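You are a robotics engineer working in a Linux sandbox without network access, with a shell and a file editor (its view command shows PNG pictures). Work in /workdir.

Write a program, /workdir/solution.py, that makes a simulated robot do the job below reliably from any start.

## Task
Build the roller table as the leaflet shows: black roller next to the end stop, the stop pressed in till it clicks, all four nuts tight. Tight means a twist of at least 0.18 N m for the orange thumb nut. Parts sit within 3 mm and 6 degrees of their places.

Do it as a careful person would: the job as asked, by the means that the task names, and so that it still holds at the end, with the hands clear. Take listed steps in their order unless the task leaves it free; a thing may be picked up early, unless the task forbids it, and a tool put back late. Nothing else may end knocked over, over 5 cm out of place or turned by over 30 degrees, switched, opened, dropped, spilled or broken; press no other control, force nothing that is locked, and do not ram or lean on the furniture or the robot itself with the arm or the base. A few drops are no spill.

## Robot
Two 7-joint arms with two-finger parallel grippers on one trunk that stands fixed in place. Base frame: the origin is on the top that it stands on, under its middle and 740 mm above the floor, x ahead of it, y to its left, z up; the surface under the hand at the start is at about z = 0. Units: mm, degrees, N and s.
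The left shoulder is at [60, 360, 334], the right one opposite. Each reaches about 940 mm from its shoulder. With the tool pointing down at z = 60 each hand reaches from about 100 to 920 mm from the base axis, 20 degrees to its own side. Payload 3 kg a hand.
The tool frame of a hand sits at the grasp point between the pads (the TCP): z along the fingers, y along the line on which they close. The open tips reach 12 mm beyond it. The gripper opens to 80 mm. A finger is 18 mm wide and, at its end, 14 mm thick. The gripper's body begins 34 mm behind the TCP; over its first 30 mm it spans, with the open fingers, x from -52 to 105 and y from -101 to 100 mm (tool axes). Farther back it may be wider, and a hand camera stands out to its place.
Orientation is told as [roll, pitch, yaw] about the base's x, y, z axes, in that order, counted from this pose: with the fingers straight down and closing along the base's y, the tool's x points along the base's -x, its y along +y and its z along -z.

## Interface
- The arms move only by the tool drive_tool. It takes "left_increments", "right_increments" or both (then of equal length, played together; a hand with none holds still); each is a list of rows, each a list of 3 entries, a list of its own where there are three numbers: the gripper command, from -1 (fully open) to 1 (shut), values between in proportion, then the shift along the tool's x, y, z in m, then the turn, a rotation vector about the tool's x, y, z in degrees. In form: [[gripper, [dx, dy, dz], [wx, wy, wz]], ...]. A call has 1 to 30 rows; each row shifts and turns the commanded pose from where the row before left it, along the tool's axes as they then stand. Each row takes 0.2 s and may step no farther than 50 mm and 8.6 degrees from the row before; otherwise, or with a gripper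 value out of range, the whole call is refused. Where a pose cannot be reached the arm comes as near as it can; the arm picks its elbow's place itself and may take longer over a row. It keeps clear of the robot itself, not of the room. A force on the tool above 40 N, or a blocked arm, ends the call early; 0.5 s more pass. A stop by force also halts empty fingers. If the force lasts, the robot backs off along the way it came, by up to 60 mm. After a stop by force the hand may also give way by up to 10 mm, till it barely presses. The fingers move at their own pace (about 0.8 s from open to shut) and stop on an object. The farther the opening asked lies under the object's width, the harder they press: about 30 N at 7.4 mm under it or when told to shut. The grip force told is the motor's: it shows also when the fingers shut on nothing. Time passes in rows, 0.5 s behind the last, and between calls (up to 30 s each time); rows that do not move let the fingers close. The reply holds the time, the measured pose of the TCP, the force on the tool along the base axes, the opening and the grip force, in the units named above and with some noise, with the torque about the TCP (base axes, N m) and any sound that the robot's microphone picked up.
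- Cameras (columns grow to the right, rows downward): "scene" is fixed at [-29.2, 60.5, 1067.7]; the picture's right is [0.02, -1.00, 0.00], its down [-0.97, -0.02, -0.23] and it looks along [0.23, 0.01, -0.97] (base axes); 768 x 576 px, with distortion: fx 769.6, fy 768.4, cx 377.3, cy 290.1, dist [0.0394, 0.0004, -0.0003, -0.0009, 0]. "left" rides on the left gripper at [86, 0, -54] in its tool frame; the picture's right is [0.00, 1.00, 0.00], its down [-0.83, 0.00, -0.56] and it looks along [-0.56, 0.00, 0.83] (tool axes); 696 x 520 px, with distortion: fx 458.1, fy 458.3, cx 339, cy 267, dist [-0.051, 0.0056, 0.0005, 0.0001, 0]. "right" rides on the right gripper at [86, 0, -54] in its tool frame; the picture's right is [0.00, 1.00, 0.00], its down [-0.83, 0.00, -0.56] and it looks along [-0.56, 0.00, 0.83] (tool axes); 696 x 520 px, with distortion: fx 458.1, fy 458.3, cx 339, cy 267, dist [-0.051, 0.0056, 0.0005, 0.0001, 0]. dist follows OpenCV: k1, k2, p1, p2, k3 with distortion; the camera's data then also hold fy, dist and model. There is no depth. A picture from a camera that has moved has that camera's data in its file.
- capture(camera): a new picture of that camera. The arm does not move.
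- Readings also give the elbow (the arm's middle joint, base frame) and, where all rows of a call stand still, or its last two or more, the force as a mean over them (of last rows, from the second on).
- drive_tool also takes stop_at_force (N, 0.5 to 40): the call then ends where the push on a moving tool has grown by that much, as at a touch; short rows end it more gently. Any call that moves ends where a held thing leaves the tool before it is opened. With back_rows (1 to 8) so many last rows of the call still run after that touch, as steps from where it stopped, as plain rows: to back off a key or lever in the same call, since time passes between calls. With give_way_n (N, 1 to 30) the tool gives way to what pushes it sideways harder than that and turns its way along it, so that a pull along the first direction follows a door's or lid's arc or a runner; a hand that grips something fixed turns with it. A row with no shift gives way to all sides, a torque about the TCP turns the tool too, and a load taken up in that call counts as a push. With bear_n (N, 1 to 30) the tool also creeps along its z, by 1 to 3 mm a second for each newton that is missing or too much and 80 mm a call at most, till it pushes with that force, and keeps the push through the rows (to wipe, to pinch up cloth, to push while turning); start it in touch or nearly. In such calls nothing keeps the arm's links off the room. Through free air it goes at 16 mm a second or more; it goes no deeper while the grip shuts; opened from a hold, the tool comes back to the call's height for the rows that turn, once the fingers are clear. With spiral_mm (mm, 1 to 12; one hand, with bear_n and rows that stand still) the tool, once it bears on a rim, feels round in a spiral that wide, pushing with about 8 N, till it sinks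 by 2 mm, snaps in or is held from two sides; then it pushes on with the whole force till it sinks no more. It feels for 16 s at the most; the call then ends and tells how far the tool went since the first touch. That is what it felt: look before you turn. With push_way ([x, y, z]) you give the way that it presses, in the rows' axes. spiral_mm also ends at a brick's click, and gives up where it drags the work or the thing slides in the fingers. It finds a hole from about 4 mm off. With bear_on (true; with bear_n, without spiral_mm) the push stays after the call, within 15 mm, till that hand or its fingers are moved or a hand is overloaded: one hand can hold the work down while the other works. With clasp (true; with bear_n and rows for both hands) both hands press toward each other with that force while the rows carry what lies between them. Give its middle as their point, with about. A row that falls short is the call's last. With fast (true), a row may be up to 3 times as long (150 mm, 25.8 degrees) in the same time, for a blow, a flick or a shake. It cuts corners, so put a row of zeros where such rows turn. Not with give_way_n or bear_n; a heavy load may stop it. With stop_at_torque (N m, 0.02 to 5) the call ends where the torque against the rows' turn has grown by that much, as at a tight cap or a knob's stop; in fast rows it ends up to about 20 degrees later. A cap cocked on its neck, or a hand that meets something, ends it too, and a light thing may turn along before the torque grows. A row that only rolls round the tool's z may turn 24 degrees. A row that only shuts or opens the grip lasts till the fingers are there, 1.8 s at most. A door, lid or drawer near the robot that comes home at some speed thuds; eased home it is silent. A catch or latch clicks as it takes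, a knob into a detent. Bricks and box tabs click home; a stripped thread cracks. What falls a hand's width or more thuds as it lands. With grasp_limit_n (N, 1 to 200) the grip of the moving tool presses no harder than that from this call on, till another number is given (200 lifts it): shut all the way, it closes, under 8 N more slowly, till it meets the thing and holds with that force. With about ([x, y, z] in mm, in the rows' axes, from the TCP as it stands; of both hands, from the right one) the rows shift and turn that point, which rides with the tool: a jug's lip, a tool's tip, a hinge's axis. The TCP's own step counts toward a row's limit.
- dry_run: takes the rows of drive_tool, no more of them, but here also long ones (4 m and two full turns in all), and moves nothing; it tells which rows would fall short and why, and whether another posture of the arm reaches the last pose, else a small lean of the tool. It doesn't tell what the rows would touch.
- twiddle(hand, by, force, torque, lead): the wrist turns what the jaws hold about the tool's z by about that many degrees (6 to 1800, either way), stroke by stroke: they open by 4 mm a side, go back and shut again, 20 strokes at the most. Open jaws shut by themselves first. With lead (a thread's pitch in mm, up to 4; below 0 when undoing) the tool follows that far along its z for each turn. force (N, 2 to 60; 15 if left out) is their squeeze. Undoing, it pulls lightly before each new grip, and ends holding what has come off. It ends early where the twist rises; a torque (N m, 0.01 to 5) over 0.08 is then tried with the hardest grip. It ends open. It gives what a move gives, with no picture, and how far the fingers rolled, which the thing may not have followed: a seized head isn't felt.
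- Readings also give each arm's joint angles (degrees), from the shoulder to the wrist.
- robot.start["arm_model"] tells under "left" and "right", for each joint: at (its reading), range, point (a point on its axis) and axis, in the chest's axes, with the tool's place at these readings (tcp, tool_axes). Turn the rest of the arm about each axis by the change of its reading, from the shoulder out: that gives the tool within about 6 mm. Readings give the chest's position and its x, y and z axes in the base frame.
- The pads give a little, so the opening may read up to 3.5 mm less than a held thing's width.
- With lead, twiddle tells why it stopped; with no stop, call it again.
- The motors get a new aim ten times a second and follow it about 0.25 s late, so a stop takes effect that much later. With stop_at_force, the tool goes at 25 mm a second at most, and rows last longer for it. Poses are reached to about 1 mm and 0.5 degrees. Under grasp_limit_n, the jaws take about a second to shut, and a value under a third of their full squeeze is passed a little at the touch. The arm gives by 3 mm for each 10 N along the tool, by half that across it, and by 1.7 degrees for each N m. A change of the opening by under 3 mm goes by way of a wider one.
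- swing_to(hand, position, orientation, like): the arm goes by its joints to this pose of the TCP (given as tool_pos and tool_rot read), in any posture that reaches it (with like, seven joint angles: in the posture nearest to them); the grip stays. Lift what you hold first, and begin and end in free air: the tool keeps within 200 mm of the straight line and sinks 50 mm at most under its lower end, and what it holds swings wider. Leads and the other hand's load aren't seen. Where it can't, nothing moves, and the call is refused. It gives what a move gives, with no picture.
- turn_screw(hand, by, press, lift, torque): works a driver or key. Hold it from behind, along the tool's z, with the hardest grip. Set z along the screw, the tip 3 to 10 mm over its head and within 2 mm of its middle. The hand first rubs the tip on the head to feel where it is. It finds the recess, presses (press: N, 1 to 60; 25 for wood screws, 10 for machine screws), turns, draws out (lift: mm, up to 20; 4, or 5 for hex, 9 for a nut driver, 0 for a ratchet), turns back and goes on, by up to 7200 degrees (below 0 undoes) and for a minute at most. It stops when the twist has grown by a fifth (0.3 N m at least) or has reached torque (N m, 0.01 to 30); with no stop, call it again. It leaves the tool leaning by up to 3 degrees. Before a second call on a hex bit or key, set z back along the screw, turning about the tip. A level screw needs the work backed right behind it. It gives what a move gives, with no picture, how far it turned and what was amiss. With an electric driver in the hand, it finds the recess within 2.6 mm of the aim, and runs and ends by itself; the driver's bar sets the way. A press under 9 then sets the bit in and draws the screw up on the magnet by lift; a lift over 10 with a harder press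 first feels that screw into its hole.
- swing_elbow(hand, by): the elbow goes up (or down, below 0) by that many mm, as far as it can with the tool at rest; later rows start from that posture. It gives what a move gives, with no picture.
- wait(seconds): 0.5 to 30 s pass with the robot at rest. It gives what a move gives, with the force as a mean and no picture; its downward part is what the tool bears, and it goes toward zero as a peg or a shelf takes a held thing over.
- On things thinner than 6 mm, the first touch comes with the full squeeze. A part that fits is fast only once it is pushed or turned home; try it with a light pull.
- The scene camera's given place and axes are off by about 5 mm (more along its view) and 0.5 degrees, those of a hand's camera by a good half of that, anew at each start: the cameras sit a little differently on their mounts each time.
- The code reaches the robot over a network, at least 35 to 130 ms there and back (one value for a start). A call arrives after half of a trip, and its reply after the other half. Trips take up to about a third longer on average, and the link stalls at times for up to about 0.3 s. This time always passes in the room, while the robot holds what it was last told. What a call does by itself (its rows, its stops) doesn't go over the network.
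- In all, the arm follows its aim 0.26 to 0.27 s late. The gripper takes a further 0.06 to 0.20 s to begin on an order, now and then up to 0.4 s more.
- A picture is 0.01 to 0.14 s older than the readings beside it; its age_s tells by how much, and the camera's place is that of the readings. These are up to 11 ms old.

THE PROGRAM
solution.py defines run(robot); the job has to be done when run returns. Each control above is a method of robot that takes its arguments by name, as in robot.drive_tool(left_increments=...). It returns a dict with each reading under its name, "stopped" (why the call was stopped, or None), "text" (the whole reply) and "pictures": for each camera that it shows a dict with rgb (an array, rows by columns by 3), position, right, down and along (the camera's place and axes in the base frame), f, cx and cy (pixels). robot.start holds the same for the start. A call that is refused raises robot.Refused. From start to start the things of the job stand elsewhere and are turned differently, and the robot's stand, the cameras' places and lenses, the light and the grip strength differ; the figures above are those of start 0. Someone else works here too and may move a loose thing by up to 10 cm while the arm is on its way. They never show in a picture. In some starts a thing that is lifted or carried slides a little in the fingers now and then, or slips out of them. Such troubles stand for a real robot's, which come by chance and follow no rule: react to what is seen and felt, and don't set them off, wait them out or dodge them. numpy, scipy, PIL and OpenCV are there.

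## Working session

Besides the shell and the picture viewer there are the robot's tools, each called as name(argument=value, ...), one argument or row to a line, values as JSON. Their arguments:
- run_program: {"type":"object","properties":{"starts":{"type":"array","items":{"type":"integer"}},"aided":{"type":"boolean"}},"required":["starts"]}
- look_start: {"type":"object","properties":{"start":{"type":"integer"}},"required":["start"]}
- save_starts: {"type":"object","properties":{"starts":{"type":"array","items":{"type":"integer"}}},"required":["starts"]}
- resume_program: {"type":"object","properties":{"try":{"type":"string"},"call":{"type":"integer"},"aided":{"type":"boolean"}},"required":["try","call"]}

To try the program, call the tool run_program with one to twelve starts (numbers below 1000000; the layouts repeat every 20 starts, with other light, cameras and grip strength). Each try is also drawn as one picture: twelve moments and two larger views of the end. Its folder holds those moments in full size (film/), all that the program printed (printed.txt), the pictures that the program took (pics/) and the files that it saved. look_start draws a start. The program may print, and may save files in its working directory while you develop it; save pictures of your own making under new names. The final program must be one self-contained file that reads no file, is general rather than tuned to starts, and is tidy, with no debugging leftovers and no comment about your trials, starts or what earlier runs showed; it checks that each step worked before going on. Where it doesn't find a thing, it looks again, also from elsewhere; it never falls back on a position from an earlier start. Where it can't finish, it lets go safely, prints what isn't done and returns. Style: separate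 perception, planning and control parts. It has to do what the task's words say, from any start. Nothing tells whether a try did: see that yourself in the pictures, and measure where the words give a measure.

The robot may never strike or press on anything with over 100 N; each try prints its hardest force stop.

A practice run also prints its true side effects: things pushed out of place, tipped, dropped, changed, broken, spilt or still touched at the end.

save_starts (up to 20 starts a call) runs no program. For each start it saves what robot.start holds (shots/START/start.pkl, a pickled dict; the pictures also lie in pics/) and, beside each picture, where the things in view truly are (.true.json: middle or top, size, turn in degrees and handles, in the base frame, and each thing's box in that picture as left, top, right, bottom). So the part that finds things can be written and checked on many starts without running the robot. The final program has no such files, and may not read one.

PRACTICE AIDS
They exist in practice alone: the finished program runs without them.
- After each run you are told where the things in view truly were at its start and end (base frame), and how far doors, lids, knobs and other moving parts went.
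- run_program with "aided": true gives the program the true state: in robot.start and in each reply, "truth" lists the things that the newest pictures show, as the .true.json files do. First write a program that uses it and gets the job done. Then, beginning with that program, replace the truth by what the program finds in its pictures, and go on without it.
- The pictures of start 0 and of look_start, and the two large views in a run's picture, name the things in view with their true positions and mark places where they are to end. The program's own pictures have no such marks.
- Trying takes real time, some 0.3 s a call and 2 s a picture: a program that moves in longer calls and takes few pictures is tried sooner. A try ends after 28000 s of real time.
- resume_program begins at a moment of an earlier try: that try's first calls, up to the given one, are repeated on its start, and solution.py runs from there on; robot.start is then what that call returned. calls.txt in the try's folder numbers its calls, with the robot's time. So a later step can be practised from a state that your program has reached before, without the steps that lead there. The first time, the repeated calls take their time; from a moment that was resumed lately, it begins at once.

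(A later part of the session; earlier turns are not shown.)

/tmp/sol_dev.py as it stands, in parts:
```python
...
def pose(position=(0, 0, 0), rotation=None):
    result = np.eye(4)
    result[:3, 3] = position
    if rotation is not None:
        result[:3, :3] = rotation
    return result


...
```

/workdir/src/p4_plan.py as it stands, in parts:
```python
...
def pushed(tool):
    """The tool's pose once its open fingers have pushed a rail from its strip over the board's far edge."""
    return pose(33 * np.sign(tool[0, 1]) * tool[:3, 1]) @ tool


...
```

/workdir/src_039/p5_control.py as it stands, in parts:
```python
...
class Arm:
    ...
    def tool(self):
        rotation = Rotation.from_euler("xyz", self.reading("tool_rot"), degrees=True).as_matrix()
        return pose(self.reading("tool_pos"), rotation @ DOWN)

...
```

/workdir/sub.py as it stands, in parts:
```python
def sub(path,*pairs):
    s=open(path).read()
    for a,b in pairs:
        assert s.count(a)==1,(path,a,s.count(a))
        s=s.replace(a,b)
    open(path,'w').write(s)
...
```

```bash
cd /workdir && cat src/p6_job.py
```

```text
# ======================================================================================
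# The job
# ======================================================================================

HIGH = 340                                  # the hands are over everything at this height
INSIDE = 500                                # nearer than this they can swing about within the workplace's bounds
PARKS = {"left": (380, 540), "right": (380, -540)}
LOOKOUTS = {"left": [(350, 450), (350, 130), (350, 290), (450, 540), (280, 200), (470, 200)],
            "right": [(350, -170), (350, 130), (350, -20), (400, -420), (280, -100), (470, -100)]}
TIGHT, AMPLE = 0.23, 0.3                    # N m: safely more than the task asks, and where to stop
FREE_TURN, FULL_TURN = 1850, 3600           # a nut is still loose after the first, surely home after the second
TRIES = 8


def lookout(x, y):
    return pose((x, y, HIGH), turn(Y, CAMERA_TILT) @ DOWN)


class Builder:
    """Carries out the leaflet's steps."""

    def __init__(self, robot):
        self.link = Link(robot)
        self.arms = {side: Arm(self.link, side) for side in PARKS}
        self.scene = Scene([arm.linkage.shoulder for arm in self.arms.values()])
        self.planner = Planner(self.scene, {side: arm.linkage for side, arm in self.arms.items()})
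        self.transfer = None    # the one under way

    # ---- moving about

    def travel(self, arm, goal, opening=None):
        self.ease_posture(arm)
        route = self.planner.route(arm.side, arm.tool, goal, arm.outline(opening or 0))
        if route is None and arm.tool[2, 3] < HIGH - 60:
            arm.drive(arm.rows_through([raised(arm.aim, 60)], 10))
            route = self.planner.route(arm.side, arm.tool, goal, arm.outline(opening or 0))
        if route is None:
            raise Mishap(f"the {arm.side} hand has no clear way")
        if opening:
            arm.opening = opening
        arm.follow(route)
        if self.ease_posture(arm):
            arm.follow([goal])

    def ease_posture(self, arm):
        """Brings the elbow back up if the arm has wound itself out of the planned posture; tells whether it did."""
        joints, wanted = arm.reading("joint angles"), arm.linkage.solve(arm.tool)
        eased = (abs(joints[2]) > 32 and arm.linkage.slack(wanted) > 2
                 and min(self.planner.room(tool, arm.outline()) for tool in arm.linkage.arc(joints, wanted)) > 15)
        if eased:
            arm.take_posture(wanted)
        return eased

    def park(self, arm):
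        if norm(arm.tool[:2, 3] - PARKS[arm.side]) > 20:
            self.travel(arm, lookout(*PARKS[arm.side]))

    def take_turn(self, side):
        """Parks the other arm and returns this one."""
        for arm in self.arms.values():
            if arm.side != side:
                self.park(arm)
        return self.arms[side]

    # ---- looking

    def look_down(self, side, x, y):
        arm = self.take_turn(side)
        self.travel(arm, lookout(x, y), 80)
        return arm.look()

    def survey(self):
        """Finds the frame, the leaflet and the parts, and calibrates both cameras."""
        for arm in self.arms.values():
            above = raised(arm.tool, HIGH - arm.tool[2, 3])
            arm.follow([above, pose(min(0, INSIDE - above[0, 3]) * X) @ above])
        views = [view for side in self.arms for view in self.get_bearings(side)]
        self.scene.leaflet = find_leaflet(views, [self.scene.frame], self.scene.leaflet)
        for view in sorted(views, key=lambda view: -norm(view.tool[:2, 3] - self.scene.frame.middle[:2])):
            self.scene.add_parts(view)
        for side, places in LOOKOUTS.items():
            for place in places[2:]:
                if self.scene.missing():
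                    self.scene.add_parts(self.look_down(side, *place))

    def get_bearings(self, side):
        """Looks from above till the frame shows, then calibrates this arm's camera on it."""
        arm, scene = self.arms[side], self.scene
        views = [self.look_down(side, *LOOKOUTS[side][0])]
        for x, y in LOOKOUTS[side][1:]:
            views.append(self.look_down(side, x, y))
            frame = find_frame(views[-1])
            if frame is None:
                continue
            scene.frame = Thing(FRAME, frame)
            scene.leaflet = scene.leaflet or find_leaflet(views, [scene.frame])
            if scene.leaflet is None:
                continue
            close_views = [views[-1]]
            for tool in self.planner.frame_views(side):
                self.travel(arm, tool)
                close_views.append(arm.look())
            frame = calibrate(arm.camera, close_views, frame)
            if frame is not None:
                scene.frame.place = frame
                return views
        raise Mishap(f"the {side} camera did not find the frame and the leaflet")

    def search(self, near):
        """Takes stock from above, first over a given point, and looks closely wherever a missing part may lie."""
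        scene = self.scene
        for side in sorted(LOOKOUTS, key=lambda side: norm(self.arms[side].tool[:2, 3] - near[:2])):
            for place in sorted(LOOKOUTS[side], key=lambda place: norm(place - near[:2] - (80, 0))):
                view = self.look_down(side, *place)
                scene.take_stock(view)
                for shape in scene.missing():
                    for seed in suspects(view, shape, scene.things()):
                        if shape in scene.missing():
                            self.inspect(Thing(shape, seed), view)
                if not scene.missing():
                    return

    def inspect(self, guess, view):
        """Looks from several sides at a part that a view seems to show, and notes how it lies."""
        sights = {side: self.planner.part_views(side, guess.middle) for side in self.planner.sides(guess)}
        side = max(sights, key=lambda side: len(sights[side]) - norm(self.arms[side].tool[:3, 3] - guess.middle) / 500)
        arm, views = self.take_turn(side), [view]
        self.scene.loose.append(guess)
        for tool in sights[side]:
            with contextlib.suppress(Mishap):
                self.travel(arm, tool, 80)
                views.append(arm.look())
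        self.scene.loose.remove(guess)
        part = find_stray(guess.shape, guess.place, views, self.scene.things()) if len(views) > 1 else None
        self.scene.loose += [part] if part else []

    # ---- planning a step

    def first_workable(self, transfers, base):
        """The first of these transfers that has clear ways and that the robot agrees to."""
        for transfer in transfers[:12]:
            part, side, hold, grasp = transfer.part, transfer.side, transfer.hold, transfer.grasp
            arm, home = self.take_turn(side), base @ transfer.seat @ transfer.grip
            self.ease_posture(arm)
            load = np.vstack([PALM, finger_points(hold.shape.width), Thing(hold.shape, inv(transfer.grip)).points])
            there = self.planner.route(side, arm.tool, backed(grasp, STANDOFF), arm.outline(hold.opening))
            back = self.planner.route(side, lifted(grasp, part), hovering(home, part.shape), load, part)
            threading = part.shape is NUT and base is not TABLE
            last = screwed(home, (base @ transfer.seat)[:3, 3], np.linspace(0, 0.7 * FIRST_TURN, 1 + 3 * threading))
            if there and back and arm.can_follow([*thinned(there), grasp, *thinned(back), *last]):
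                return transfer
        return None

    def choose(self, seat):
        """A transfer of a loose part, a fallen one first, to its seat; sets parts down anew till one can go."""
        for _ in range(5):
            frame = self.scene.frame.place
            goal = apply(frame, seat.place[:3, 3])
            parts = sorted(self.scene.parts(seat.shape), key=lambda part: norm(part.middle - goal))
            for astray in (True, False):
                group = [part for part in parts if part.astray == astray]
                for part in group:
                    transfer = self.first_workable(self.planner.to_seat(part, seat.place), frame)
                    if transfer:
                        return transfer
                if any(self.relay(part, seat.place) for part in group):
                    break
            else:
                break
        if seat.mishaps and self.scene.parts(seat.shape):
            self.scene.loose.remove(self.scene.parts(seat.shape)[0])    # it may be mistaken: look for it afresh
        raise Mishap(f"no {seat.shape.name} can be reached")

    # ---- handling a part

    def relay(self, part, seat):
        """Sets a part down where it can be taken up better; tells whether there was such a place."""
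        ways = (self.first_workable(transfers, TABLE) for transfers in self.planner.relays(part, seat))
        transfer = next(filter(None, ways), None)
        if transfer is None:
            return False
        arm = self.fetch(transfer)
        laid = self.put_down(arm, transfer.seat)
        if transfer.hold.tips_over:
            arm.follow([pushed(arm.aim)], step=2)
            laid.place = at(*pushed(transfer.seat)[:2, 3], RAIL.rest, yaw_of(laid.place))
        self.back_off(arm)
        if part.sided:
            self.scene.loose.append(replace(part, place=laid.place @ transfer.hold.shape.lean @ inv(transfer.stance)))
        elif part.astray:
            self.inspect(laid, arm.look())
        else:
            self.scene.loose.append(laid)
        return True

    def fetch(self, transfer):
        """Takes up the part; returns the arm that holds it."""
        arm, part, hold = self.arms[transfer.side], transfer.part, transfer.hold
        self.travel(arm, backed(transfer.grasp, STANDOFF), hold.opening)
        if not self.scene.refit(part, arm.look(), 6):
            raise Mishap(f"the {part.shape.name} is no longer where it was")
        self.scene.loose.remove(part)
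        grasp = transfer.grasp
        arm.follow([backed(grasp, 25), *between(backed(grasp, 12), grasp, 3)], step=5, stop_at_force=6)
        arm.set_fingers(0)
        if part.shape in ROLLERS and arm.gap > hold.shape.width - 0.3:      # the fingertips have caught the cradle
            arm.set_fingers(hold.opening)
            arm.follow([raised(grasp, 1)])
            arm.set_fingers(0)
        if arm.grips(hold.shape):
            slid = change_between(inv(transfer.grip), inv(arm.tool) @ part.place @ transfer.stance)
            arm.gripped = nudged(inv(transfer.grip), slid * ALONG_PADS)
            arm.load, self.transfer = Thing(hold.shape, arm.gripped), transfer
            arm.follow([lifted(arm.aim, part)], step=6)
        if not arm.grips(hold.shape):
            arm.let_go(hold.opening)
            raise Mishap(f"the fingers have no good hold on the {part.shape.name}")
        return arm

    def put_down(self, arm, place):
        """Lays the held part down gently and lets it go; returns it as it then lies."""
        self.travel(arm, raised(place, 24) @ inv(arm.load.place))
        seen = find_in_hand(arm.look(), arm.load.shape, arm.gripped)
        if self.planner.room(place @ inv(seen), PALM) > 2:
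            arm.load.place = seen
        start = raised(place, 6) @ inv(arm.load.place)
        arm.follow([start])
        arm.lower(start, 6 + BOARD_TOP + 3, 1.5, 3)
        shape, place = arm.load.shape, pose((*arm.carried.middle[:2], place[2, 3]), place[:3, :3])
        arm.let_go(self.transfer.hold.opening)
        return Thing(shape.kind, place @ inv(shape.lean))

    def back_off(self, arm):
        """Draws the open fingers out: up along their pads, then backward."""
        across = arm.aim[:3, 1]
        above = pose(14 * unit(Z - across[2] * across)) @ arm.aim
        arm.follow([above, backed(above, 28)], step=7)

    def line_up(self, arm, place):
        """Brings the held part just over its place in the frame, by pictures that show both."""
        entry = INSERTIONS[arm.load.shape].entry
        beside = pose(-25 * np.sign(place[1, 3]) * Y) @ place if arm.load.shape is RAIL else place

        def over(spot, height):
            return raised(self.scene.frame.place @ spot, entry + height) @ inv(arm.load.place)

        for _ in range(4):
            self.travel(arm, over(beside, 9))
            if not arm.grips(arm.load.shape):
                raise Mishap(f"the {arm.load.shape.name} is askew in the fingers")
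            view = arm.look()
            arm.load.place = find_in_hand(view, arm.load.shape, arm.gripped)
            if not (self.scene.track_frame(view, arm.carried)
                    or any(self.scene.shows(part, view, arm.carried) for part in self.scene.built)):
                raise Mishap("the frame is no longer where it was")
            if norm((over(beside, 9) - arm.tool)[:2, 3]) < 4:
                arm.follow([over(place, 7), over(place, 5)], step=13)
                arm.follow([over(place, 3)])
                return over(place, 3)
        raise Mishap(f"the {arm.load.shape.name} cannot be lined up")

    def height_over(self, arm, place):
        return arm.carried.middle[2] - place[2, 3]

    def insert(self, arm, place):
        """Lowers the held part into its place, feeling for the way where it lands on a rim."""
        shape, insertion = arm.load.shape, INSERTIONS[arm.load.shape]
        lowest, highest = insertion.caught
        for failures in range(3):
            arm.lower(self.line_up(arm, place), insertion.entry + 12, 1.2, insertion.push)
            height, before = self.height_over(arm, place), np.inf
            while highest - 2 * failures <= height < before - 1.5:
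                arm.bear(4, spiral_mm=3.5)
                height, before = self.height_over(arm, place), height
            if lowest < height < highest and (shape is not NUT or self.start_thread(arm)):
                return
            arm.follow([raised(arm.aim, insertion.entry + 9 - self.height_over(arm, place))], step=5)
        raise Mishap(f"the {shape.name} does not go in")

    def push_till_click(self, arm):
        """Bears down harder and harder on the end stop; tells whether it clicked."""
        for force in (6, 10, 15, 22, 30):
            arm.bear(force)
            if self.link.heard("snap"):
                return True
        return False

    def start_thread(self, arm):
        """Turns the nut onto its stud under a light push; tells whether it then withstands a light pull."""
        arm.bear(4, arm.rows_through(screwed(arm.aim, arm.carried.middle, np.linspace(0, FIRST_TURN, 16)[1:])))
        before = arm.tool[2, 3]
        arm.drive(arm.rows_through([raised(arm.aim, 5)], 0.5), stop_at_force=7)
        return arm.tool[2, 3] < before + 1.5

    def build_in(self, seat):
        transfer = self.choose(seat)
        arm = self.fetch(transfer)
        self.insert(arm, transfer.seat)
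        seat.fast = self.push_till_click(arm) if seat.shape is STOP else seat.shape is not NUT
        seat.hand = arm.side, transfer.seat @ transfer.grip
        arm.let_go(INSERTIONS[seat.shape].release)
        self.back_off(arm)
        self.see_seated(arm, seat)

    def see_seated(self, arm, seat):
        """Makes sure that a part is in its seat, and follows the frame in the same picture."""
        view = arm.look()
        self.scene.track_frame(view, Thing(seat.shape, self.scene.frame.place @ seat.place))
        if not self.scene.check_seat(seat, view):
            raise Mishap(f"the {seat.shape.name} does not show in its place")

    def press_in(self, seat):
        """Pushes the end stop down with shut fingers till it clicks."""
        side, tool = seat.hand
        arm = self.take_turn(side)
        self.travel(arm, raised(self.scene.frame.place @ tool, 40), HOLDS[STOP][0].opening)
        self.see_seated(arm, seat)
        arm.set_fingers(1)
        start = raised(self.scene.frame.place @ tool, 28)
        arm.follow([start], step=8)
        seat.fast = arm.lower(start, 20, 1.2, 5) and self.push_till_click(arm)
        arm.follow([raised(arm.aim, 30)], step=8)
        if not seat.fast:
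            self.scene.note_upside_down(seat)
            raise Mishap("the end stop does not click this way up")

    # ---- tightening a nut

    def straddle(self, seat):
        """Brings open fingers round a started nut; returns the arm and the span of its strokes."""
        nearest = min(self.arms, key=lambda side: norm(self.arms[side].tool[:3, 3] - seat.part.middle))
        axis = apply(self.scene.frame.place, seat.place[:3, 3])
        grips = self.planner.turning_grips(axis)
        for span, side, first in sorted(grips, key=lambda grip: -min(grip[0], 240) * (1 + (grip[1] == nearest))):
            arm, over = self.take_turn(side), raised(first, 40)
            self.ease_posture(arm)
            route = self.planner.route(side, arm.tool, over, arm.outline(HOLDS[NUT][0].opening))
            if route and arm.can_follow([*thinned(route), *screwed(first, axis, np.linspace(0, span, 12))]):
                break
        else:
            raise Mishap("no hand has room to turn the nut")
        self.travel(arm, over, INSERTIONS[NUT].release)
        self.see_seated(arm, seat)
        first[:2, 3] = seat.part.middle[:2]
        arm.follow([raised(first, 25), raised(first, THREAD)], step=5, stop_at_force=6)
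        return arm, first, span

    def tighten(self, seat):
        """Runs a started nut down its stud, stroke by stroke, and pulls it tight."""
        arm, first, span = self.straddle(seat)
        turned = FIRST_TURN
        while not seat.fast:
            if turned > FULL_TURN:
                raise Mishap("the nut does not get tight")
            arm.set_fingers(0)
            if not arm.grips(NUT):
                raise Mishap("the fingers did not close well on the nut")
            quick = np.clip(FREE_TURN - turned, 0, span)
            slow = min(span - quick, 6 * (29 - np.ceil(quick / 24)))
            ran = arm.drive(arm.rolls(quick, 24) + arm.rolls(slow, 6), stop_at_torque=0.1)
            if not ran:
                seat.fast = self.pull_tight(arm, span - (yaw_of(first) - yaw_of(arm.aim) + 10) % 360 + 10)
            ahead = (yaw_of(first) - yaw_of(arm.aim) + 10) % 360 - 10
            turned += ahead
            arm.opening = INSERTIONS[NUT].release
            if not seat.fast:
                arm.drive([arm.row()] + arm.rolls(-ahead, 24))
                arm.follow([raised(first, max(0, THREAD - turned / 360))])
        arm.set_fingers(INSERTIONS[NUT].release)
        self.back_off(arm)

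    def pull_tight(self, arm, room):
        """Turns on in small steps while the twist grows; tells whether the nut is tight."""
        twists, best = [0, 0], 0
        while best < AMPLE and 3 * (len(twists) - 1) <= min(room, 60):
            arm.drive(arm.rolls(3, 1.5))
            twists.append(arm.twist)
            best = max(best, np.mean(twists[-3:]))
        return best > TIGHT

    # ---- the whole job

    def free_hands(self):
        """Puts back what a hand still holds, and draws the fingers out of the work."""
        for arm in self.arms.values():
            if arm.load:
                self.put_down(arm, self.transfer.part.place @ self.transfer.stance)
            elif arm.tool[2, 3] < 110:
                arm.set_fingers(min(80, max(arm.gap + 4, arm.opening)))
            if arm.tool[2, 3] < 110:
                self.back_off(arm)

    def recover(self):
        """Frees the hands and looks at everything afresh."""
        self.free_hands()
        self.search(min(self.arms.values(), key=lambda arm: arm.tool[2, 3]).tool[:3, 3])

    def next_seat(self):
        if self.link.heard("pop"):
            self.scene.seats[0].fast = False
        return self.scene.next_seat()

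    def build(self):
        surveyed = troubled = False
        while seat := self.next_seat():
            try:
                if not surveyed:
                    self.survey()
                    surveyed, troubled = True, bool(self.scene.missing())
                elif troubled:
                    troubled = False
                    self.recover()
                elif seat.part and seat.shape is NUT:
                    self.tighten(seat)
                elif seat.part and seat.shape is STOP:
                    self.press_in(seat)
                else:
                    self.build_in(seat)
            except Mishap as mishap:
                print(f"{seat.shape.name}: {mishap}")
                troubled, seat.mishaps = True, seat.mishaps + 1
                if seat.mishaps >= TRIES:
                    raise

    def finish(self):
        try:
            self.free_hands()
            for arm in self.arms.values():
                self.park(arm)
        except Mishap as mishap:
            print(f"Could not draw back: {mishap}")


def run(robot):
    builder = Builder(robot)
    try:
        builder.build()
    except Mishap as mishap:
        print(f"Giving up: {mishap}")
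    builder.finish()
    undone = [seat.shape.name for seat in builder.scene.seats if not (seat.part and seat.fast)]
    print("Not done: " + ", ".join(undone) if undone else "The roller table is built.")
```

```bash
cd /workdir && python - <<'E'
from sub import sub
sub('src/p4_plan.py',("return pose(33 * np.sign(tool[0, 1])","return pose(38 * np.sign(tool[0, 1])"))
E
cat src/p5_control.py; cat harness.py | head -60; cat dev_tail.py
```

```text
# ======================================================================================
# Control
# ======================================================================================

class Mishap(Exception):
    """A step went wrong in a way that a fresh look may mend."""


class Link:
    """The robot, its latest readings and what it has heard."""

    def __init__(self, robot):
        self.robot, self.readings, self.sounds = robot, robot.start, set()

    def call(self, name, **arguments):
        try:
            self.readings = getattr(self.robot, name)(**arguments)
        except self.robot.Refused as refusal:
            raise Mishap(f"the robot refused a move: {refusal}") from refusal
        for line in re.findall("heard:.*", self.readings["text"]):
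            self.sounds.update(re.findall(r"\w+", line))
        return self.readings

    def heard(self, sound):
        """Tells whether a sound has come since it was last asked for."""
        came = sound in self.sounds
        self.sounds.discard(sound)
        return came


class Arm:
    """One arm with its gripper and camera."""

    def __init__(self, link, side):
        self.link, self.side = link, side
        self.linkage, self.camera = Linkage(link.readings, side), Camera()
        self.opening = 80.0     # asked of the fingers
        self.load = None        # the held part, in the tool's axes
        self.gripped = None     # its pose there when the fingers shut on it
        self.aim = self.tool    # the commanded pose, which the joints reach only in small jumps

    def reading(self, name):
        return np.array(self.link.readings[f"{self.side}_{name}"], float)

    @property
    def tool(self):
        rotation = Rotation.from_euler("xyz", self.reading("tool_rot"), degrees=True).as_matrix()
        return pose(self.reading("tool_pos"), rotation @ DOWN)

    @property
    def gap(self):
        return float(self.reading("finger_gap"))

    @property
    def carried(self):
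        """The held part in the base's axes."""
        return Thing(self.load.shape, self.tool @ self.load.place)

    @property
    def twist(self):
        """The torque with which the tool turns what it holds about its z."""
        return -self.reading("ft_torque") @ self.tool[:3, 2]

    def outline(self, opening=0.0):
        """Points on the hand and its load, in the tool's axes."""
        load = [self.load.points] if self.load else []
        return np.vstack([PALM, finger_points(max(self.gap, opening)), *load])

    def grips(self, shape):
        """Tells whether the fingers are as far apart as a good grip on the shape has them."""
        return shape.width - 3.5 < self.gap < shape.width + 1.2

    def look(self):
        picture = self.link.robot.capture(camera=self.side)["pictures"][self.side]
        return View(picture, self.camera, self.tool, self.gap)

    def row(self, change=(0, 0, 0, 0, 0, 0)):
        return [1 - self.opening / 40, [float(v) / 1000 for v in change[:3]], [float(v) for v in change[3:]]]

    def rows_through(self, poses, step=45.0, angle=8.4):
        stops = [self.aim]
        for goal in poses:
            stops += between(stops[-1], goal, step, angle)
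        return [self.row(change_between(a, b)) for a, b in zip(stops, stops[1:])]

    def rolls(self, angle, step):
        count = int(np.ceil(abs(angle) / step))
        return [self.row((0, 0, 0, 0, 0, angle / count)) for _ in range(count)]

    def drive(self, rows, **options):
        """Plays rows; tells whether they ran to their end."""
        for first in range(0, len(rows), 30):
            batch = rows[first:first + 30]
            stopped = self.link.call("drive_tool", **{f"{self.side}_increments": batch}, **options)["stopped"]
            for _, shift, rotation in batch:
                self.aim = nudged(self.aim, np.r_[1000 * np.array(shift), rotation])
            error = change_between(self.aim, self.tool)
            on_course = not stopped and "bear_n" not in options and norm(error) <= 2
            self.aim = nudged(self.aim, 0.35 * error) if on_course else self.tool
            if stopped:
                return False
        return True

    def follow(self, poses, step=45.0, **options):
        """Goes through poses in free air."""
        arrived = self.drive(self.rows_through(poses, step) + [self.row()], **options)
        if 2.5 < norm(change_between(self.tool, poses[-1])) < (np.inf if arrived else 4):
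            arrived = self.drive(self.rows_through(poses[-1:], step) + [self.row()], **options)
        if self.load and self.gap < 4:
            lost, self.load = self.load, None
            raise Mishap(f"the {lost.shape.name} slipped out of the fingers")
        if norm(change_between(self.tool, poses[-1])) > (6 if arrived else 2.5):
            raise Mishap(f"the {self.side} hand was stopped on its way")

    def can_follow(self, poses):
        """Asks the robot whether the arm gets through these poses clear of itself."""
        stops = [self.aim, *poses]
        rows = [self.row(change_between(a, b)) for a, b in zip(stops, stops[1:])]
        try:
            verdict = self.link.robot.dry_run(**{f"{self.side}_increments": rows})
        except self.link.robot.Refused:
            return False
        return f"{self.side} hand would fall short" not in verdict["text"]

    def lower(self, start, depth, step, force):
        """Goes straight down from a pose close by till it is pushed back; tells whether that happened."""
        return not self.drive(self.rows_through([start, raised(start, -depth)], step), stop_at_force=force)

    def bear(self, force, rows=None, **options):
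        """Pushes straight down with a force, standing still or through some rows."""
        self.drive(rows or [self.row()] * 5, bear_n=force, push_way=(-self.tool[2, :3]).tolist(), **options)

    def set_fingers(self, opening):
        self.opening = opening
        self.drive([self.row()])

    def let_go(self, opening):
        self.load = None
        self.set_fingers(opening)

    def take_posture(self, joints):
        """Turns the joints to other angles for the same pose of the tool, unless the robot refuses."""
        with contextlib.suppress(Mishap):
            self.link.call("swing_to", hand=self.side, position=self.reading("tool_pos").tolist(),
                           orientation=self.reading("tool_rot").tolist(), like=joints.tolist())
        self.aim = self.tool
"""usage: harness.py RUN N  -> prints a tail that rebuilds the Builder's state as it was at look N, then goes on building"""
from dv import *
import base64
run,n=sys.argv[1],int(sys.argv[2]); M=metas(run); m=[x for x in M if x['n']>=n][0]
first=[x for x in M if any(a=='end stop' for a,p in x['things'])][0]
st=pickle.load(open(f'/workdir/shots/{int(run.split("start")[1])%20}/start.pkl','rb'))
cams={s:(lambda L:(L[-1]['mount'].tolist(),L[-1]['grey'].tolist()))([x for x in M if x['side']==s]) for s in ('left','right')}
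D=dict(model=st['arm_model'],cams=cams,first=[(a,p.tolist()) for a,p in first['things'] if a!='post'],now=[(a,p.tolist()) for a,p in m['things'] if a!='post'],built=m['built'])
print('_D = '+repr(json.loads(json.dumps(D,default=lambda o:np.asarray(o).tolist()))))
print('''
def run(robot):
    robot.start["arm_model"] = _D["model"]; SH = {s.name: s for s in (FRAME, STOP, RAIL, NUT, BLACK, SILVER, LEAFLET)}
    b = Builder(robot); sc = b.scene
    for s, (mount, grey) in _D["cams"].items(): b.arms[s].camera.mount, b.arms[s].camera.grey = np.array(mount), np.array(grey)
    for name, p in _D["first"][2:]:
        shape, p = SH[name], np.array(p); foot = raised(p, -shape.rest)
        if shape is RAIL: sc.add_board(foot if foot[0, 1] > 0 else foot @ spin(Z, 180))
        elif shape is not NUT:
            sc.fixtures.append(Thing(POCKET if shape is STOP else CRADLE, foot)); sc.spots += [Thing(kind, p) for kind in ROLLERS if shape in ROLLERS]
    T = [Thing(SH[a], np.array(p)) for a, p in _D["now"]]; sc.frame, sc.leaflet = T[:2]; k = _D["built"]
    for seat, t in zip(sc.seats, T[2:2 + k]): seat.part, seat.fast = t, True
    sc.loose = T[2 + k:]; sc.seats = sc.seats[:STEPS_TO]
    b.survey = lambda: None
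    b.build(); b.finish()
''')


# ---- development log (not part of the final program)
import pickle as _pk, time as _tm
np.set_printoptions(precision=2, suppress=True, linewidth=200)
_N = [0]; _META = []; _B = []; _print = print
def print(*a):
    with open("log.txt", "a") as f: _print(*a, file=f)
    import sys
    if sys._getframe(1).f_code.co_name in ("build", "run", "finish", "report"): _print(*a)
def _r(a, n=1): return np.round(np.asarray(a, float), n).tolist()
class _Spy:
    def __init__(s, robot): s._r = robot; s.start = robot.start; s.Refused = robot.Refused
    def __getattr__(s, name):
        f = getattr(s._r, name)
        def g(**kw):
            _N[0] += 1
            try: l = f(**kw)
            except s.Refused as e: print(f'#{_N[0]} {name} REFUSED', e); raise
            if name == 'capture': s.truth = l.get('truth'); return l
            if name == 'dry_run': print(f'#{_N[0]} dry', l['text'][:200]); return l
            h = kw.get('hand') or ('left' if 'left_increments' in kw else 'right' if 'right_increments' in kw else s.h); s.h = h
            extra = [x for x in l['text'].split('\n') if not x.startswith(('left_', 'right_', 'chest', 'clock', 'head pan', 'left joints', 'right joints', 'stops so far', 'stopped in')) and 'joints allow' not in x]
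            opt = {k: v for k, v in kw.items() if not k.endswith('increments') and k not in ('hand', 'position', 'orientation', 'like', 'push_way', 'seconds')}
            print(f"#{_N[0]} {l['clock']} {name[:5]} {h[0]}{len(kw.get(h + '_increments', []))}", opt or '', l[h + '_tool_pos'], l[h + '_tool_rot'], 'F', l[h + '_ft_force'], 'T', l[h + '_ft_torque'][2],
                  'gap', l[h + '_finger_gap'], 'q', _r(np.array(l[h + '_joint angles'])[[2, 3, 6]], 0), (l['stopped'] or '').replace('stopped in ', '').replace(' hand', '').replace('the force on the tool changed by as much as was asked', 'touch').split(';')[0][:90], extra or '')
            return l
        return g
_look = Arm.look
def _look2(self):
    v = _look(self); sc = _B[0].scene
    _META.append(dict(n=_N[0], side=self.side, tool=v.tool, gap=self.gap, mount=self.camera.mount, grey=self.camera.grey, truth=getattr(self.link.robot, 'truth', None),
                      load=self.load and (self.load.shape.name, self.load.place), things=[(t.shape.name, t.place) for t in sc.things()], built=len(sc.built)))
    _pk.dump(_META, open('meta.pkl', 'wb')); print(f'#{_N[0]} look'); return v
Arm.look = _look2
_fit = fit
def fit(shape, guess, views, spread, others=()):
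    import sys
    r = _fit(shape, guess, views, spread, others); who = sys._getframe(1).f_code.co_name
    if who in ('track_frame', 'refit', 'shows'): print('   fit', who, shape.name, _r(change_between(guess, r.place), 2), round(r.support, 2), r.count)
    return r
_fih = find_in_hand
def find_in_hand(view, shape, gripped):
    load = Thing(shape, gripped); p = _fih(view, shape, gripped); r = _fit(load.shape, view.tool @ p, [view], (.1, .1, .1, 0, .1, 0))
    print('   fit find_in_hand', load.shape.name, _r(change_between(load.place, p), 2), round(r.score, 2), r.count); return p
_fs = find_stray
def find_stray(shape, seed, *a):
    p = _fs(shape, seed, *a); print('   stray', shape.name, _r(seed[:3, 3], 0), '->', p and (_r(p.middle), _r(p.place[2, :3], 2), round(yaw_of(p.place))), len(a[0])); return p
def _wrap(cls, name, after=None):
    f = getattr(cls, name)
    def g(self, *a, **k):
        if after is None: print('==', name, *[x.shape.name for x in a if isinstance(x, Seat)])
        r = f(self, *a, **k)
        if after: after(self, r, *a)
        return r
    setattr(cls, name, g)
for _n in ('build_in', 'recover', 'relay', 'tighten', 'insert', 'put_down', 'press_in', 'inspect'): _wrap(Builder, _n)
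def _scene(b, *a): print('   scene', *[t.shape.name[:3] + ':%d,%d,%d/%d' % (*np.rint(t.middle), round(yaw_of(t.place))) for t in b.scene.things()[3:] if t not in b.scene.built], [_r(change_between(CAMERA_MOUNT, a.camera.mount), 2) for a in b.arms.values()])
_wrap(Builder, 'survey', _scene); _wrap(Builder, 'search', _scene)
_wrap(Builder, 'first_workable', lambda b, t, ts, *a: print('   plan', t and (ts.index(t), t.side, round(float(t.cost), 1), _r(t.part.middle, 0), _r(t.grip[:3, 3]), _r(Rotation.from_matrix(t.grip[:3, :3] @ DOWN).as_euler('xyz', degrees=True), 0), _r(t.seat[:3, 3], 0), round(np.degrees(np.arccos(min(1, t.seat[2, 2])))), (t.hold.shape.width, t.hold.tips), _r(Rotation.from_matrix(t.grasp[:3, :3] @ DOWN).as_euler('xyz', degrees=True), 0)), len(ts)))
_wrap(Builder, 'height_over', lambda b, r, *a: print('   height', round(r, 2)))
_wrap(Builder, 'straddle', lambda b, r, *a: print('   straddle', r[0].side, r[2]))
_wrap(Builder, 'start_thread', lambda b, r, *a: print('   held', r))
_init = Builder.__init__
def _init2(self, robot): _init(self, _Spy(robot)); _B.append(self)
Builder.__init__ = _init2
```

```bash
cd /workdir && sed -n 1,330p src/p3_see.py
```

```text
# ======================================================================================
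# Perception
# ======================================================================================

CAMERA_TILT = 34.2
CAMERA_MOUNT = pose((86, 0, -54), turn(Y, -CAMERA_TILT) @ turn(Z, 90))

# Each paint under white light: hue, leeway of the hue, least and greatest saturation.  Hue and
# saturation are the angle and length of (log red/green, log blue/green).
PAINTS = {
    "green": (-108, 24, 0.35, 9),
    "pink": (14, 25, 0.45, 9),
    "purple": (65, 25, 0.27, 9),
    "orange": (-56, 22, 0.58, 9),
    "silver": (0, 180, 0, 0.24),
    "black": (0, 180, 0, 0.5),
}
BRIGHT, DARK = 130, 58      # every picture is scaled to the first; black paint stays under the second


@dataclass(eq=False)
class Thing:
    shape: Shape
    place: np.ndarray
    astray: bool = False    # it has fallen or was moved, and may lie in any way
    sided: bool = False     # it must end with its own z up, though it looks the same either way

    @property
    def middle(self):
        return self.place[:3, 3]

    @property
    def level(self):
        return bool(self.place[2, 2] > np.cos(np.radians(4)))

    @property
    def points(self):
        return apply(self.place, np.vstack([self.shape.edges[::3, 0], self.shape.skin[:, 0]]))


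@dataclass(eq=False)
class Seat:
    """A part's place in the frame, and how far the work on it has come."""
    shape: Shape
    place: np.ndarray       # in the frame's axes
    part: Thing = None
    fast: bool = False      # lying home, clicked in or tight
    mishaps: int = 0
    hand: tuple = None      # the side, and the tool's pose in the frame's axes, that put the part in


@dataclass
class Fit:
    place: np.ndarray
    support: float      # share of the edge points that should show and do
    crosswise: float    # the same among those that tell the place along x, or 1 if too few of them should show
    count: int          # edge points that should show
    score: float        # how closely and how clearly they show
    firmness: np.ndarray    # turns a change of the pose into the misfit that it would cause


class Camera:
    """What is known of one hand camera: how it sits on the tool, and what grey looks like to it."""

    def __init__(self):
        self.mount = CAMERA_MOUNT
        self.grey = None


class View:
    """One picture with the pose of the tool that took it."""

    def __init__(self, picture, camera, tool, gap):
        self.camera, self.tool = camera, tool
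        self.focal = np.array([picture["f"], picture.get("fy", picture["f"])])
        self.centre = np.array([picture["cx"], picture["cy"]])
        self.lens = np.array(picture.get("dist", np.zeros(5)), float)
        image = cv2.GaussianBlur(np.asarray(picture["rgb"], np.float32), (0, 0), 0.7)
        if camera.grey is None:
            camera.grey = np.median(image[::4, ::4].reshape(-1, 3), axis=0)
        image /= np.float32(camera.grey)
        self.image = image * np.float32(BRIGHT / np.percentile(image[::4, ::4].mean(2), 70))
        self.size = np.array(image.shape[1::-1])
        self.fingers = np.array([np.sort([np.array(low) * (1, s, 1), np.array(high) * (1, s, 1)], axis=0)
                                 for s in (-1, 1) for low, high in (
                                     ((-10, gap / 2, -14), (10, gap / 2 + 15, 12.5)),
                                     ((-12, gap / 2 + 7, -60), (12, gap / 2 + 32, -3)))])

    @property
    def place(self):
        return self.tool @ self.camera.mount

    def project(self, points):
        seen = apply(inv(self.place), points)
        x, y = (seen[:, :2] / np.maximum(seen[:, 2:], 1)).T
        k1, k2, p1, p2, k3 = self.lens
        r = np.minimum(x * x + y * y, 2)
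        gain = 1 + r * (k1 + r * (k2 + r * k3))
        bent = np.c_[x * gain + 2 * p1 * x * y + p2 * (r + 2 * x * x),
                     y * gain + 2 * p2 * x * y + p1 * (r + 2 * y * y)]
        return bent * self.focal + self.centre

    def ground(self, pixels, height):
        """Where the sights through these pixels meet the level plane at that height."""
        flat = (np.array(pixels, float).reshape(-1, 1, 2) - self.centre) / self.focal
        flat = cv2.undistortPoints(flat, np.eye(3), self.lens).reshape(-1, 2)
        ways = np.c_[flat, np.ones(len(flat))] @ self.place[:3, :3].T
        eye = self.place[:3, 3]
        return eye + ways * ((height - eye[2]) / np.minimum(ways[:, 2:], -0.05))

    def shows(self, points, others=(), grow=1.0):
        """Tells for each point whether it is in the picture and not behind a finger or a thing."""
        pixels, eye = self.project(points), self.place[:3, 3]
        shown = (pixels > 5).all(1) & (pixels < self.size - 6).all(1)
        shown &= (points - eye) @ self.place[:3, 2] > 20
        shown &= ~sights_blocked(self.camera.mount[:3, 3], apply(inv(self.tool), points), self.fingers, 1.0)
        for thing in others:
            back = inv(thing.place)
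            shown[shown] &= ~thing.shape.hides(apply(back, eye), apply(back, points[shown]), grow)
        return shown

    def colours(self, pixels):
        pixels = np.float32(pixels)
        return cv2.remap(self.image, pixels[..., 0], pixels[..., 1], cv2.INTER_CUBIC,
                         borderMode=cv2.BORDER_REPLICATE)


def has_paint(colours, paint, vivid=1.0):
    """Tells which colours are those of a paint; the less vivid they may be, the less sure is their hue."""
    red, green, blue = np.moveaxis(np.log(np.maximum(colours, 0) + 3), -1, 0)
    hue, leeway, least, most = PAINTS[paint]
    chroma = (red - green + 1j * (blue - green)) * np.exp(-1j * np.radians(hue))
    leeway += 22 * max(0, 1 - vivid)
    good = (np.abs(np.angle(chroma, deg=True)) <= leeway) & (least * vivid <= abs(chroma)) & (abs(chroma) < most)
    if paint == "black":
        return good & (colours.mean(-1) < DARK)
    return good & (colours.max(-1) > (DARK if paint == "silver" else 20))


def paint_share(thing, view, others=(), vivid=1.0):
    """The share of the thing's visible skin that has its paint; None if too little shows."""
    points = apply(thing.place, thing.shape.skin[:, 0])
    normals = thing.shape.skin[:, 1] @ thing.place[:3, :3].T
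    shown = ((unit(view.place[:3, 3] - points) * normals).sum(1) > 0.4) & view.shows(points, others)
    if shown.sum() < 3:
        return None
    return has_paint(view.colours(view.project(points[shown])[None]), thing.shape.paint, vivid).mean()


class EdgeScan:
    """The picture's edges across the outline that a thing would have at a guessed pose."""

    def __init__(self, shape, place, view, others, spread, extra):
        points, tangents = shape.outline(apply(inv(place), view.place[:3, 3]))
        shown = view.shows(apply(place, points), others)
        points, tangents = points[shown], tangents[shown]
        pixels = view.project(apply(place, points))
        along = view.project(apply(place, points + 0.1 * tangents)) - pixels
        long_enough = norm(along, axis=1) > 0.02
        self.points, self.pixels, along = points[long_enough], pixels[long_enough], unit(along[long_enough])
        self.view, self.place, self.across = view, place, np.c_[-along[:, 1], along[:, 0]]
        self.slopes = np.stack([self.moved(nudged(place, 0.01 * d)) / 0.01 for d in np.eye(6)], axis=1)
        reach = min(60, np.ceil((np.abs(self.slopes) @ spread).max(initial=0) + extra))
        self.offsets = np.arange(-reach - 1, reach + 1.1, 0.5)
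        self.peaks = self.fine = np.zeros((0, len(self.offsets)))
        if len(self.points):
            line = self.pixels[:, None] + self.offsets[:, None] * self.across[:, None]
            profile = sum(view.colours(line + k * along[:, None]) for k in (-2, 0, 2)) / 3
            steep = norm(np.gradient(profile, axis=1), axis=2) * 2
            steep *= np.sqrt(120 / (np.abs(profile).mean(2) + 20))
            before, after = np.roll(steep, 1, axis=1), np.roll(steep, -1, axis=1)
            peak = (steep >= before) & (steep > after)
            peak[:, :2] = peak[:, -2:] = False
            self.peaks = np.where(peak, steep ** 2 / (steep ** 2 + 5.0 ** 2), 0)
            self.fine = self.offsets + 0.25 * (before - after) / np.minimum(before - 2 * steep + after, -1e-6)
            self.steep = np.where(peak, steep, 0)

    def moved(self, place):
        """How far each outline point moves across its edge if the thing is at that pose."""
        return ((self.view.project(apply(place, self.points)) - self.pixels) * self.across).sum(1)

    def votes(self, changes, blur):
        """How much edge lies under the outline after each of these changes of pose."""
        if not len(self.points):
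            return np.zeros(len(changes))
        steps = np.arange(-int(2 * blur), int(2 * blur) + 1)
        near = ndimage.grey_dilation(self.peaks, structure=-(steps[None] / (2.0 * blur)) ** 2)
        near = np.maximum(near, 0)
        near[:, [0, -1]] = 0
        column = np.rint(2 * (changes @ self.slopes.T - self.offsets[0])).astype(int)
        return near[np.arange(len(near)), np.clip(column, 0, near.shape[1] - 1)].sum(1)

    def matches(self, width):
        """Offset and weight of the edge that best belongs to each outline point."""
        if not len(self.points):
            return np.zeros(0), np.zeros(0)
        rows = np.arange(len(self.points))
        best = (np.sqrt(self.steep) * np.exp(-0.5 * (self.offsets / width) ** 2)).argmax(1)
        offsets = self.fine[rows, best]
        return offsets, self.peaks[rows, best] / (1 + (offsets / (0.5 * width)) ** 2)


def coarse_fit(shape, guess, views, spread, others=(), least=8):
    """The pose on a grid round the guess whose outline meets the most edges, and their share."""
    scans = [EdgeScan(shape, guess, view, others, spread, 3) for view in views]
    slopes = np.vstack([scan.slopes for scan in scans])
    if len(slopes) < least:
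        return guess, 0.0
    travel = np.percentile(np.abs(slopes), 85, axis=0) * spread
    blur = 1.5
    while np.prod(2 * np.rint(travel / blur) + 1) > 3000:
        blur *= 1.2
    grids = [np.linspace(-s, s, 2 * int(n) + 1) if n else [0] for s, n in zip(spread, np.rint(travel / blur))]
    changes = np.array(list(itertools.product(*grids)))
    share = sum(scan.votes(changes, blur) for scan in scans) / len(slopes)
    best = np.argmax(share - 0.02 * ((changes / np.maximum(spread, 1e-6)) ** 2).sum(1))
    return nudged(guess, changes[best]), share[best]


def fit(shape, guess, views, spread, others=()):
    """Lays the shape's outline on the pictures' edges.

    spread tells how far the thing may be from the guess, along and about its own axes.
    """
    spread = np.array(spread, float)
    place, _ = coarse_fit(shape, guess, views, spread, others)
    trust = np.diag(0.6 / np.maximum(spread, 1e-4))
    for width in (2.5, 1.8, 1.3, 1.3):
        scans = [EdgeScan(shape, place, view, others, 0 * spread, 2 * width) for view in views]
        offsets, weights = np.hstack([scan.matches(width) for scan in scans])
        root, slopes = np.sqrt(weights), np.vstack([scan.slopes for scan in scans])
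        rows = np.vstack([slopes * root[:, None], trust])
        wanted = np.r_[offsets * root, trust @ change_between(place, guess)]
        place = nudged(place, np.linalg.lstsq(rows, wanted, rcond=None)[0])
    count, shown = max(len(weights), 1), weights > 0.25
    crosswise = shown[np.abs(slopes[:, 0]) > 0.5 * norm(slopes[:, :3], axis=1)]
    return Fit(place, shown.sum() / count, crosswise.mean() if len(crosswise) > 7 else 1.0, count,
               weights.sum() / count, np.linalg.cholesky(rows.T @ rows).T)


def best_fit(shape, guesses, views, spread, others=(), least=20):
    """The best fit from several guesses, of which at least so many edge points must show."""
    spread = np.array(spread, float)
    rough = sorted((coarse_fit(shape, guess, views, spread, others, least) for guess in guesses),
                   key=lambda result: -result[1])
    return max((fit(shape, place, views, spread / 2, others) for place, _ in rough[:3]),
               key=lambda result: result.score * (result.count >= least))


def calibrate(camera, views, frame):
    """Works out how the camera sits on the tool from several views of the frame.

    Returns the frame's pose, or None if the views do not agree on it.
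    """
    for spread in ((8, 8, 6, 0.6, 0.6, 1.5), (1.5, 1.5, 1.5, 0.3, 0.3, 0.4)):
        fits = [(view, fit(FRAME, frame, [view], spread)) for view in views]
        seen = [(view.tool, inv(view.place) @ f.place, f.firmness) for view, f in fits if f.support > 0.55]
        if len(seen) < 3:
            return None

        def unpack(values):
            return nudged(CAMERA_MOUNT, values[:6]), at(values[6], values[7], 0, values[8])

        def misfit(values):
            mount, place = unpack(values)
            return np.concatenate([firmness @ change_between(tool @ mount @ relative, place)
                                   for tool, relative, firmness in seen] + [values[:6] / (8, 8, 8, 1, 1, 1)])

        camera.mount, frame = unpack(least_squares(misfit, np.r_[np.zeros(6), frame[:2, 3], yaw_of(frame)]).x)
    return frame if fit(FRAME, frame, views, (0.3, 0.3, 0, 0, 0, 0.1)).support > 0.6 else None


def blobs(view, paint, height, least, most, others=()):
    """Patches of a paint, with an area between least and most and on no known thing, as points on a level plane."""
    pixel_area = ((view.place[2, 3] - height) / view.focal[0]) ** 2
    known, patches = [thing for thing in others if thing.shape.paint == paint or thing.shape is LEAFLET], []
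    for vivid in (1.0, 1.5):
        mask = has_paint(view.image, paint, vivid)
        if known and mask.any():
            mask[mask] = view.shows(view.ground(np.argwhere(mask)[:, ::-1], 0), known, 2.0)
        mask = cv2.morphologyEx(np.uint8(mask), cv2.MORPH_OPEN, np.ones((3, 3)))
        count, labels, stats, _ = cv2.connectedComponentsWithStats(mask)
        patches += [view.ground(np.argwhere(labels == label)[::3, ::-1], height) for label in range(1, count)
                    if least < stats[label, cv2.CC_STAT_AREA] * pixel_area < most]
    return patches


def box_round(points):
    """The pose, x along its length, and the length of the smallest level rectangle round some points."""
    centre, sides, yaw = cv2.minAreaRect(np.float32(points[:, :2]))
    return at(*centre, points[0, 2], yaw + 90 * (sides[0] < sides[1])), max(sides)


def ground_edges(view, height, yaw, cell=2.0):
    """Edge strength across and along the direction yaw, on a grid over a level plane."""
    middle = view.ground([view.centre], height)[0]
    half = 0.85 * norm(view.place[:3, 3] - middle)
    steps = np.arange(-half, half, cell)
    grid = apply(at(*middle, yaw), np.stack(np.meshgrid(steps, steps, [0]), axis=-1)[:, :, 0])
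    pixels = view.project(grid.reshape(-1, 3)).reshape(*grid.shape[:2], 2)
    flat = view.colours(pixels) * (pixels > 0).all(2, keepdims=True) * (pixels < view.size).all(2, keepdims=True)
    inside = ndimage.minimum_filter(flat.sum(2) > 0, 3)
    across, along = (norm(slope, axis=2) * inside for slope in np.gradient(flat, axis=(0, 1)))
    return grid, [np.maximum(a - b, 0) / (a + 6) for a, b in ((across, along), (along, across))]


def strongest(scores, grid, yaw, apart):
    """The local peaks of a score over a ground grid, as (score, pose)."""
    peaks = np.argwhere((scores == ndimage.maximum_filter(scores, apart)) & (scores > 0.2))
    return [(scores[i, j], at(*grid[i, j, :2], 0, yaw)) for i, j in peaks]


def distinct(seeds, apart, most):
    """The best-scoring poses that lie well apart."""
    kept = []
    for _, place in sorted(seeds, key=lambda seed: -seed[0]):
        if len(kept) < most and all(norm(place[:3, 3] - other[:3, 3]) > apart for other in kept):
            kept.append(place)
    return kept


def roller_seeds(view, height):
    """Places where two edges run side by side, a roller's width apart, between two ends."""
    seeds = []
    for yaw in range(0, 180, 9):
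        grid, (across, along) = ground_edges(view, height, yaw)
        sides = ndimage.uniform_filter1d(ndimage.maximum_filter1d(across, 3, axis=0), 29, axis=1)
        ends = ndimage.uniform_filter1d(ndimage.maximum_filter1d(along, 3, axis=1), 11, axis=0)
        sides = np.minimum(np.roll(sides, 7, axis=0), np.roll(sides, -7, axis=0))
```

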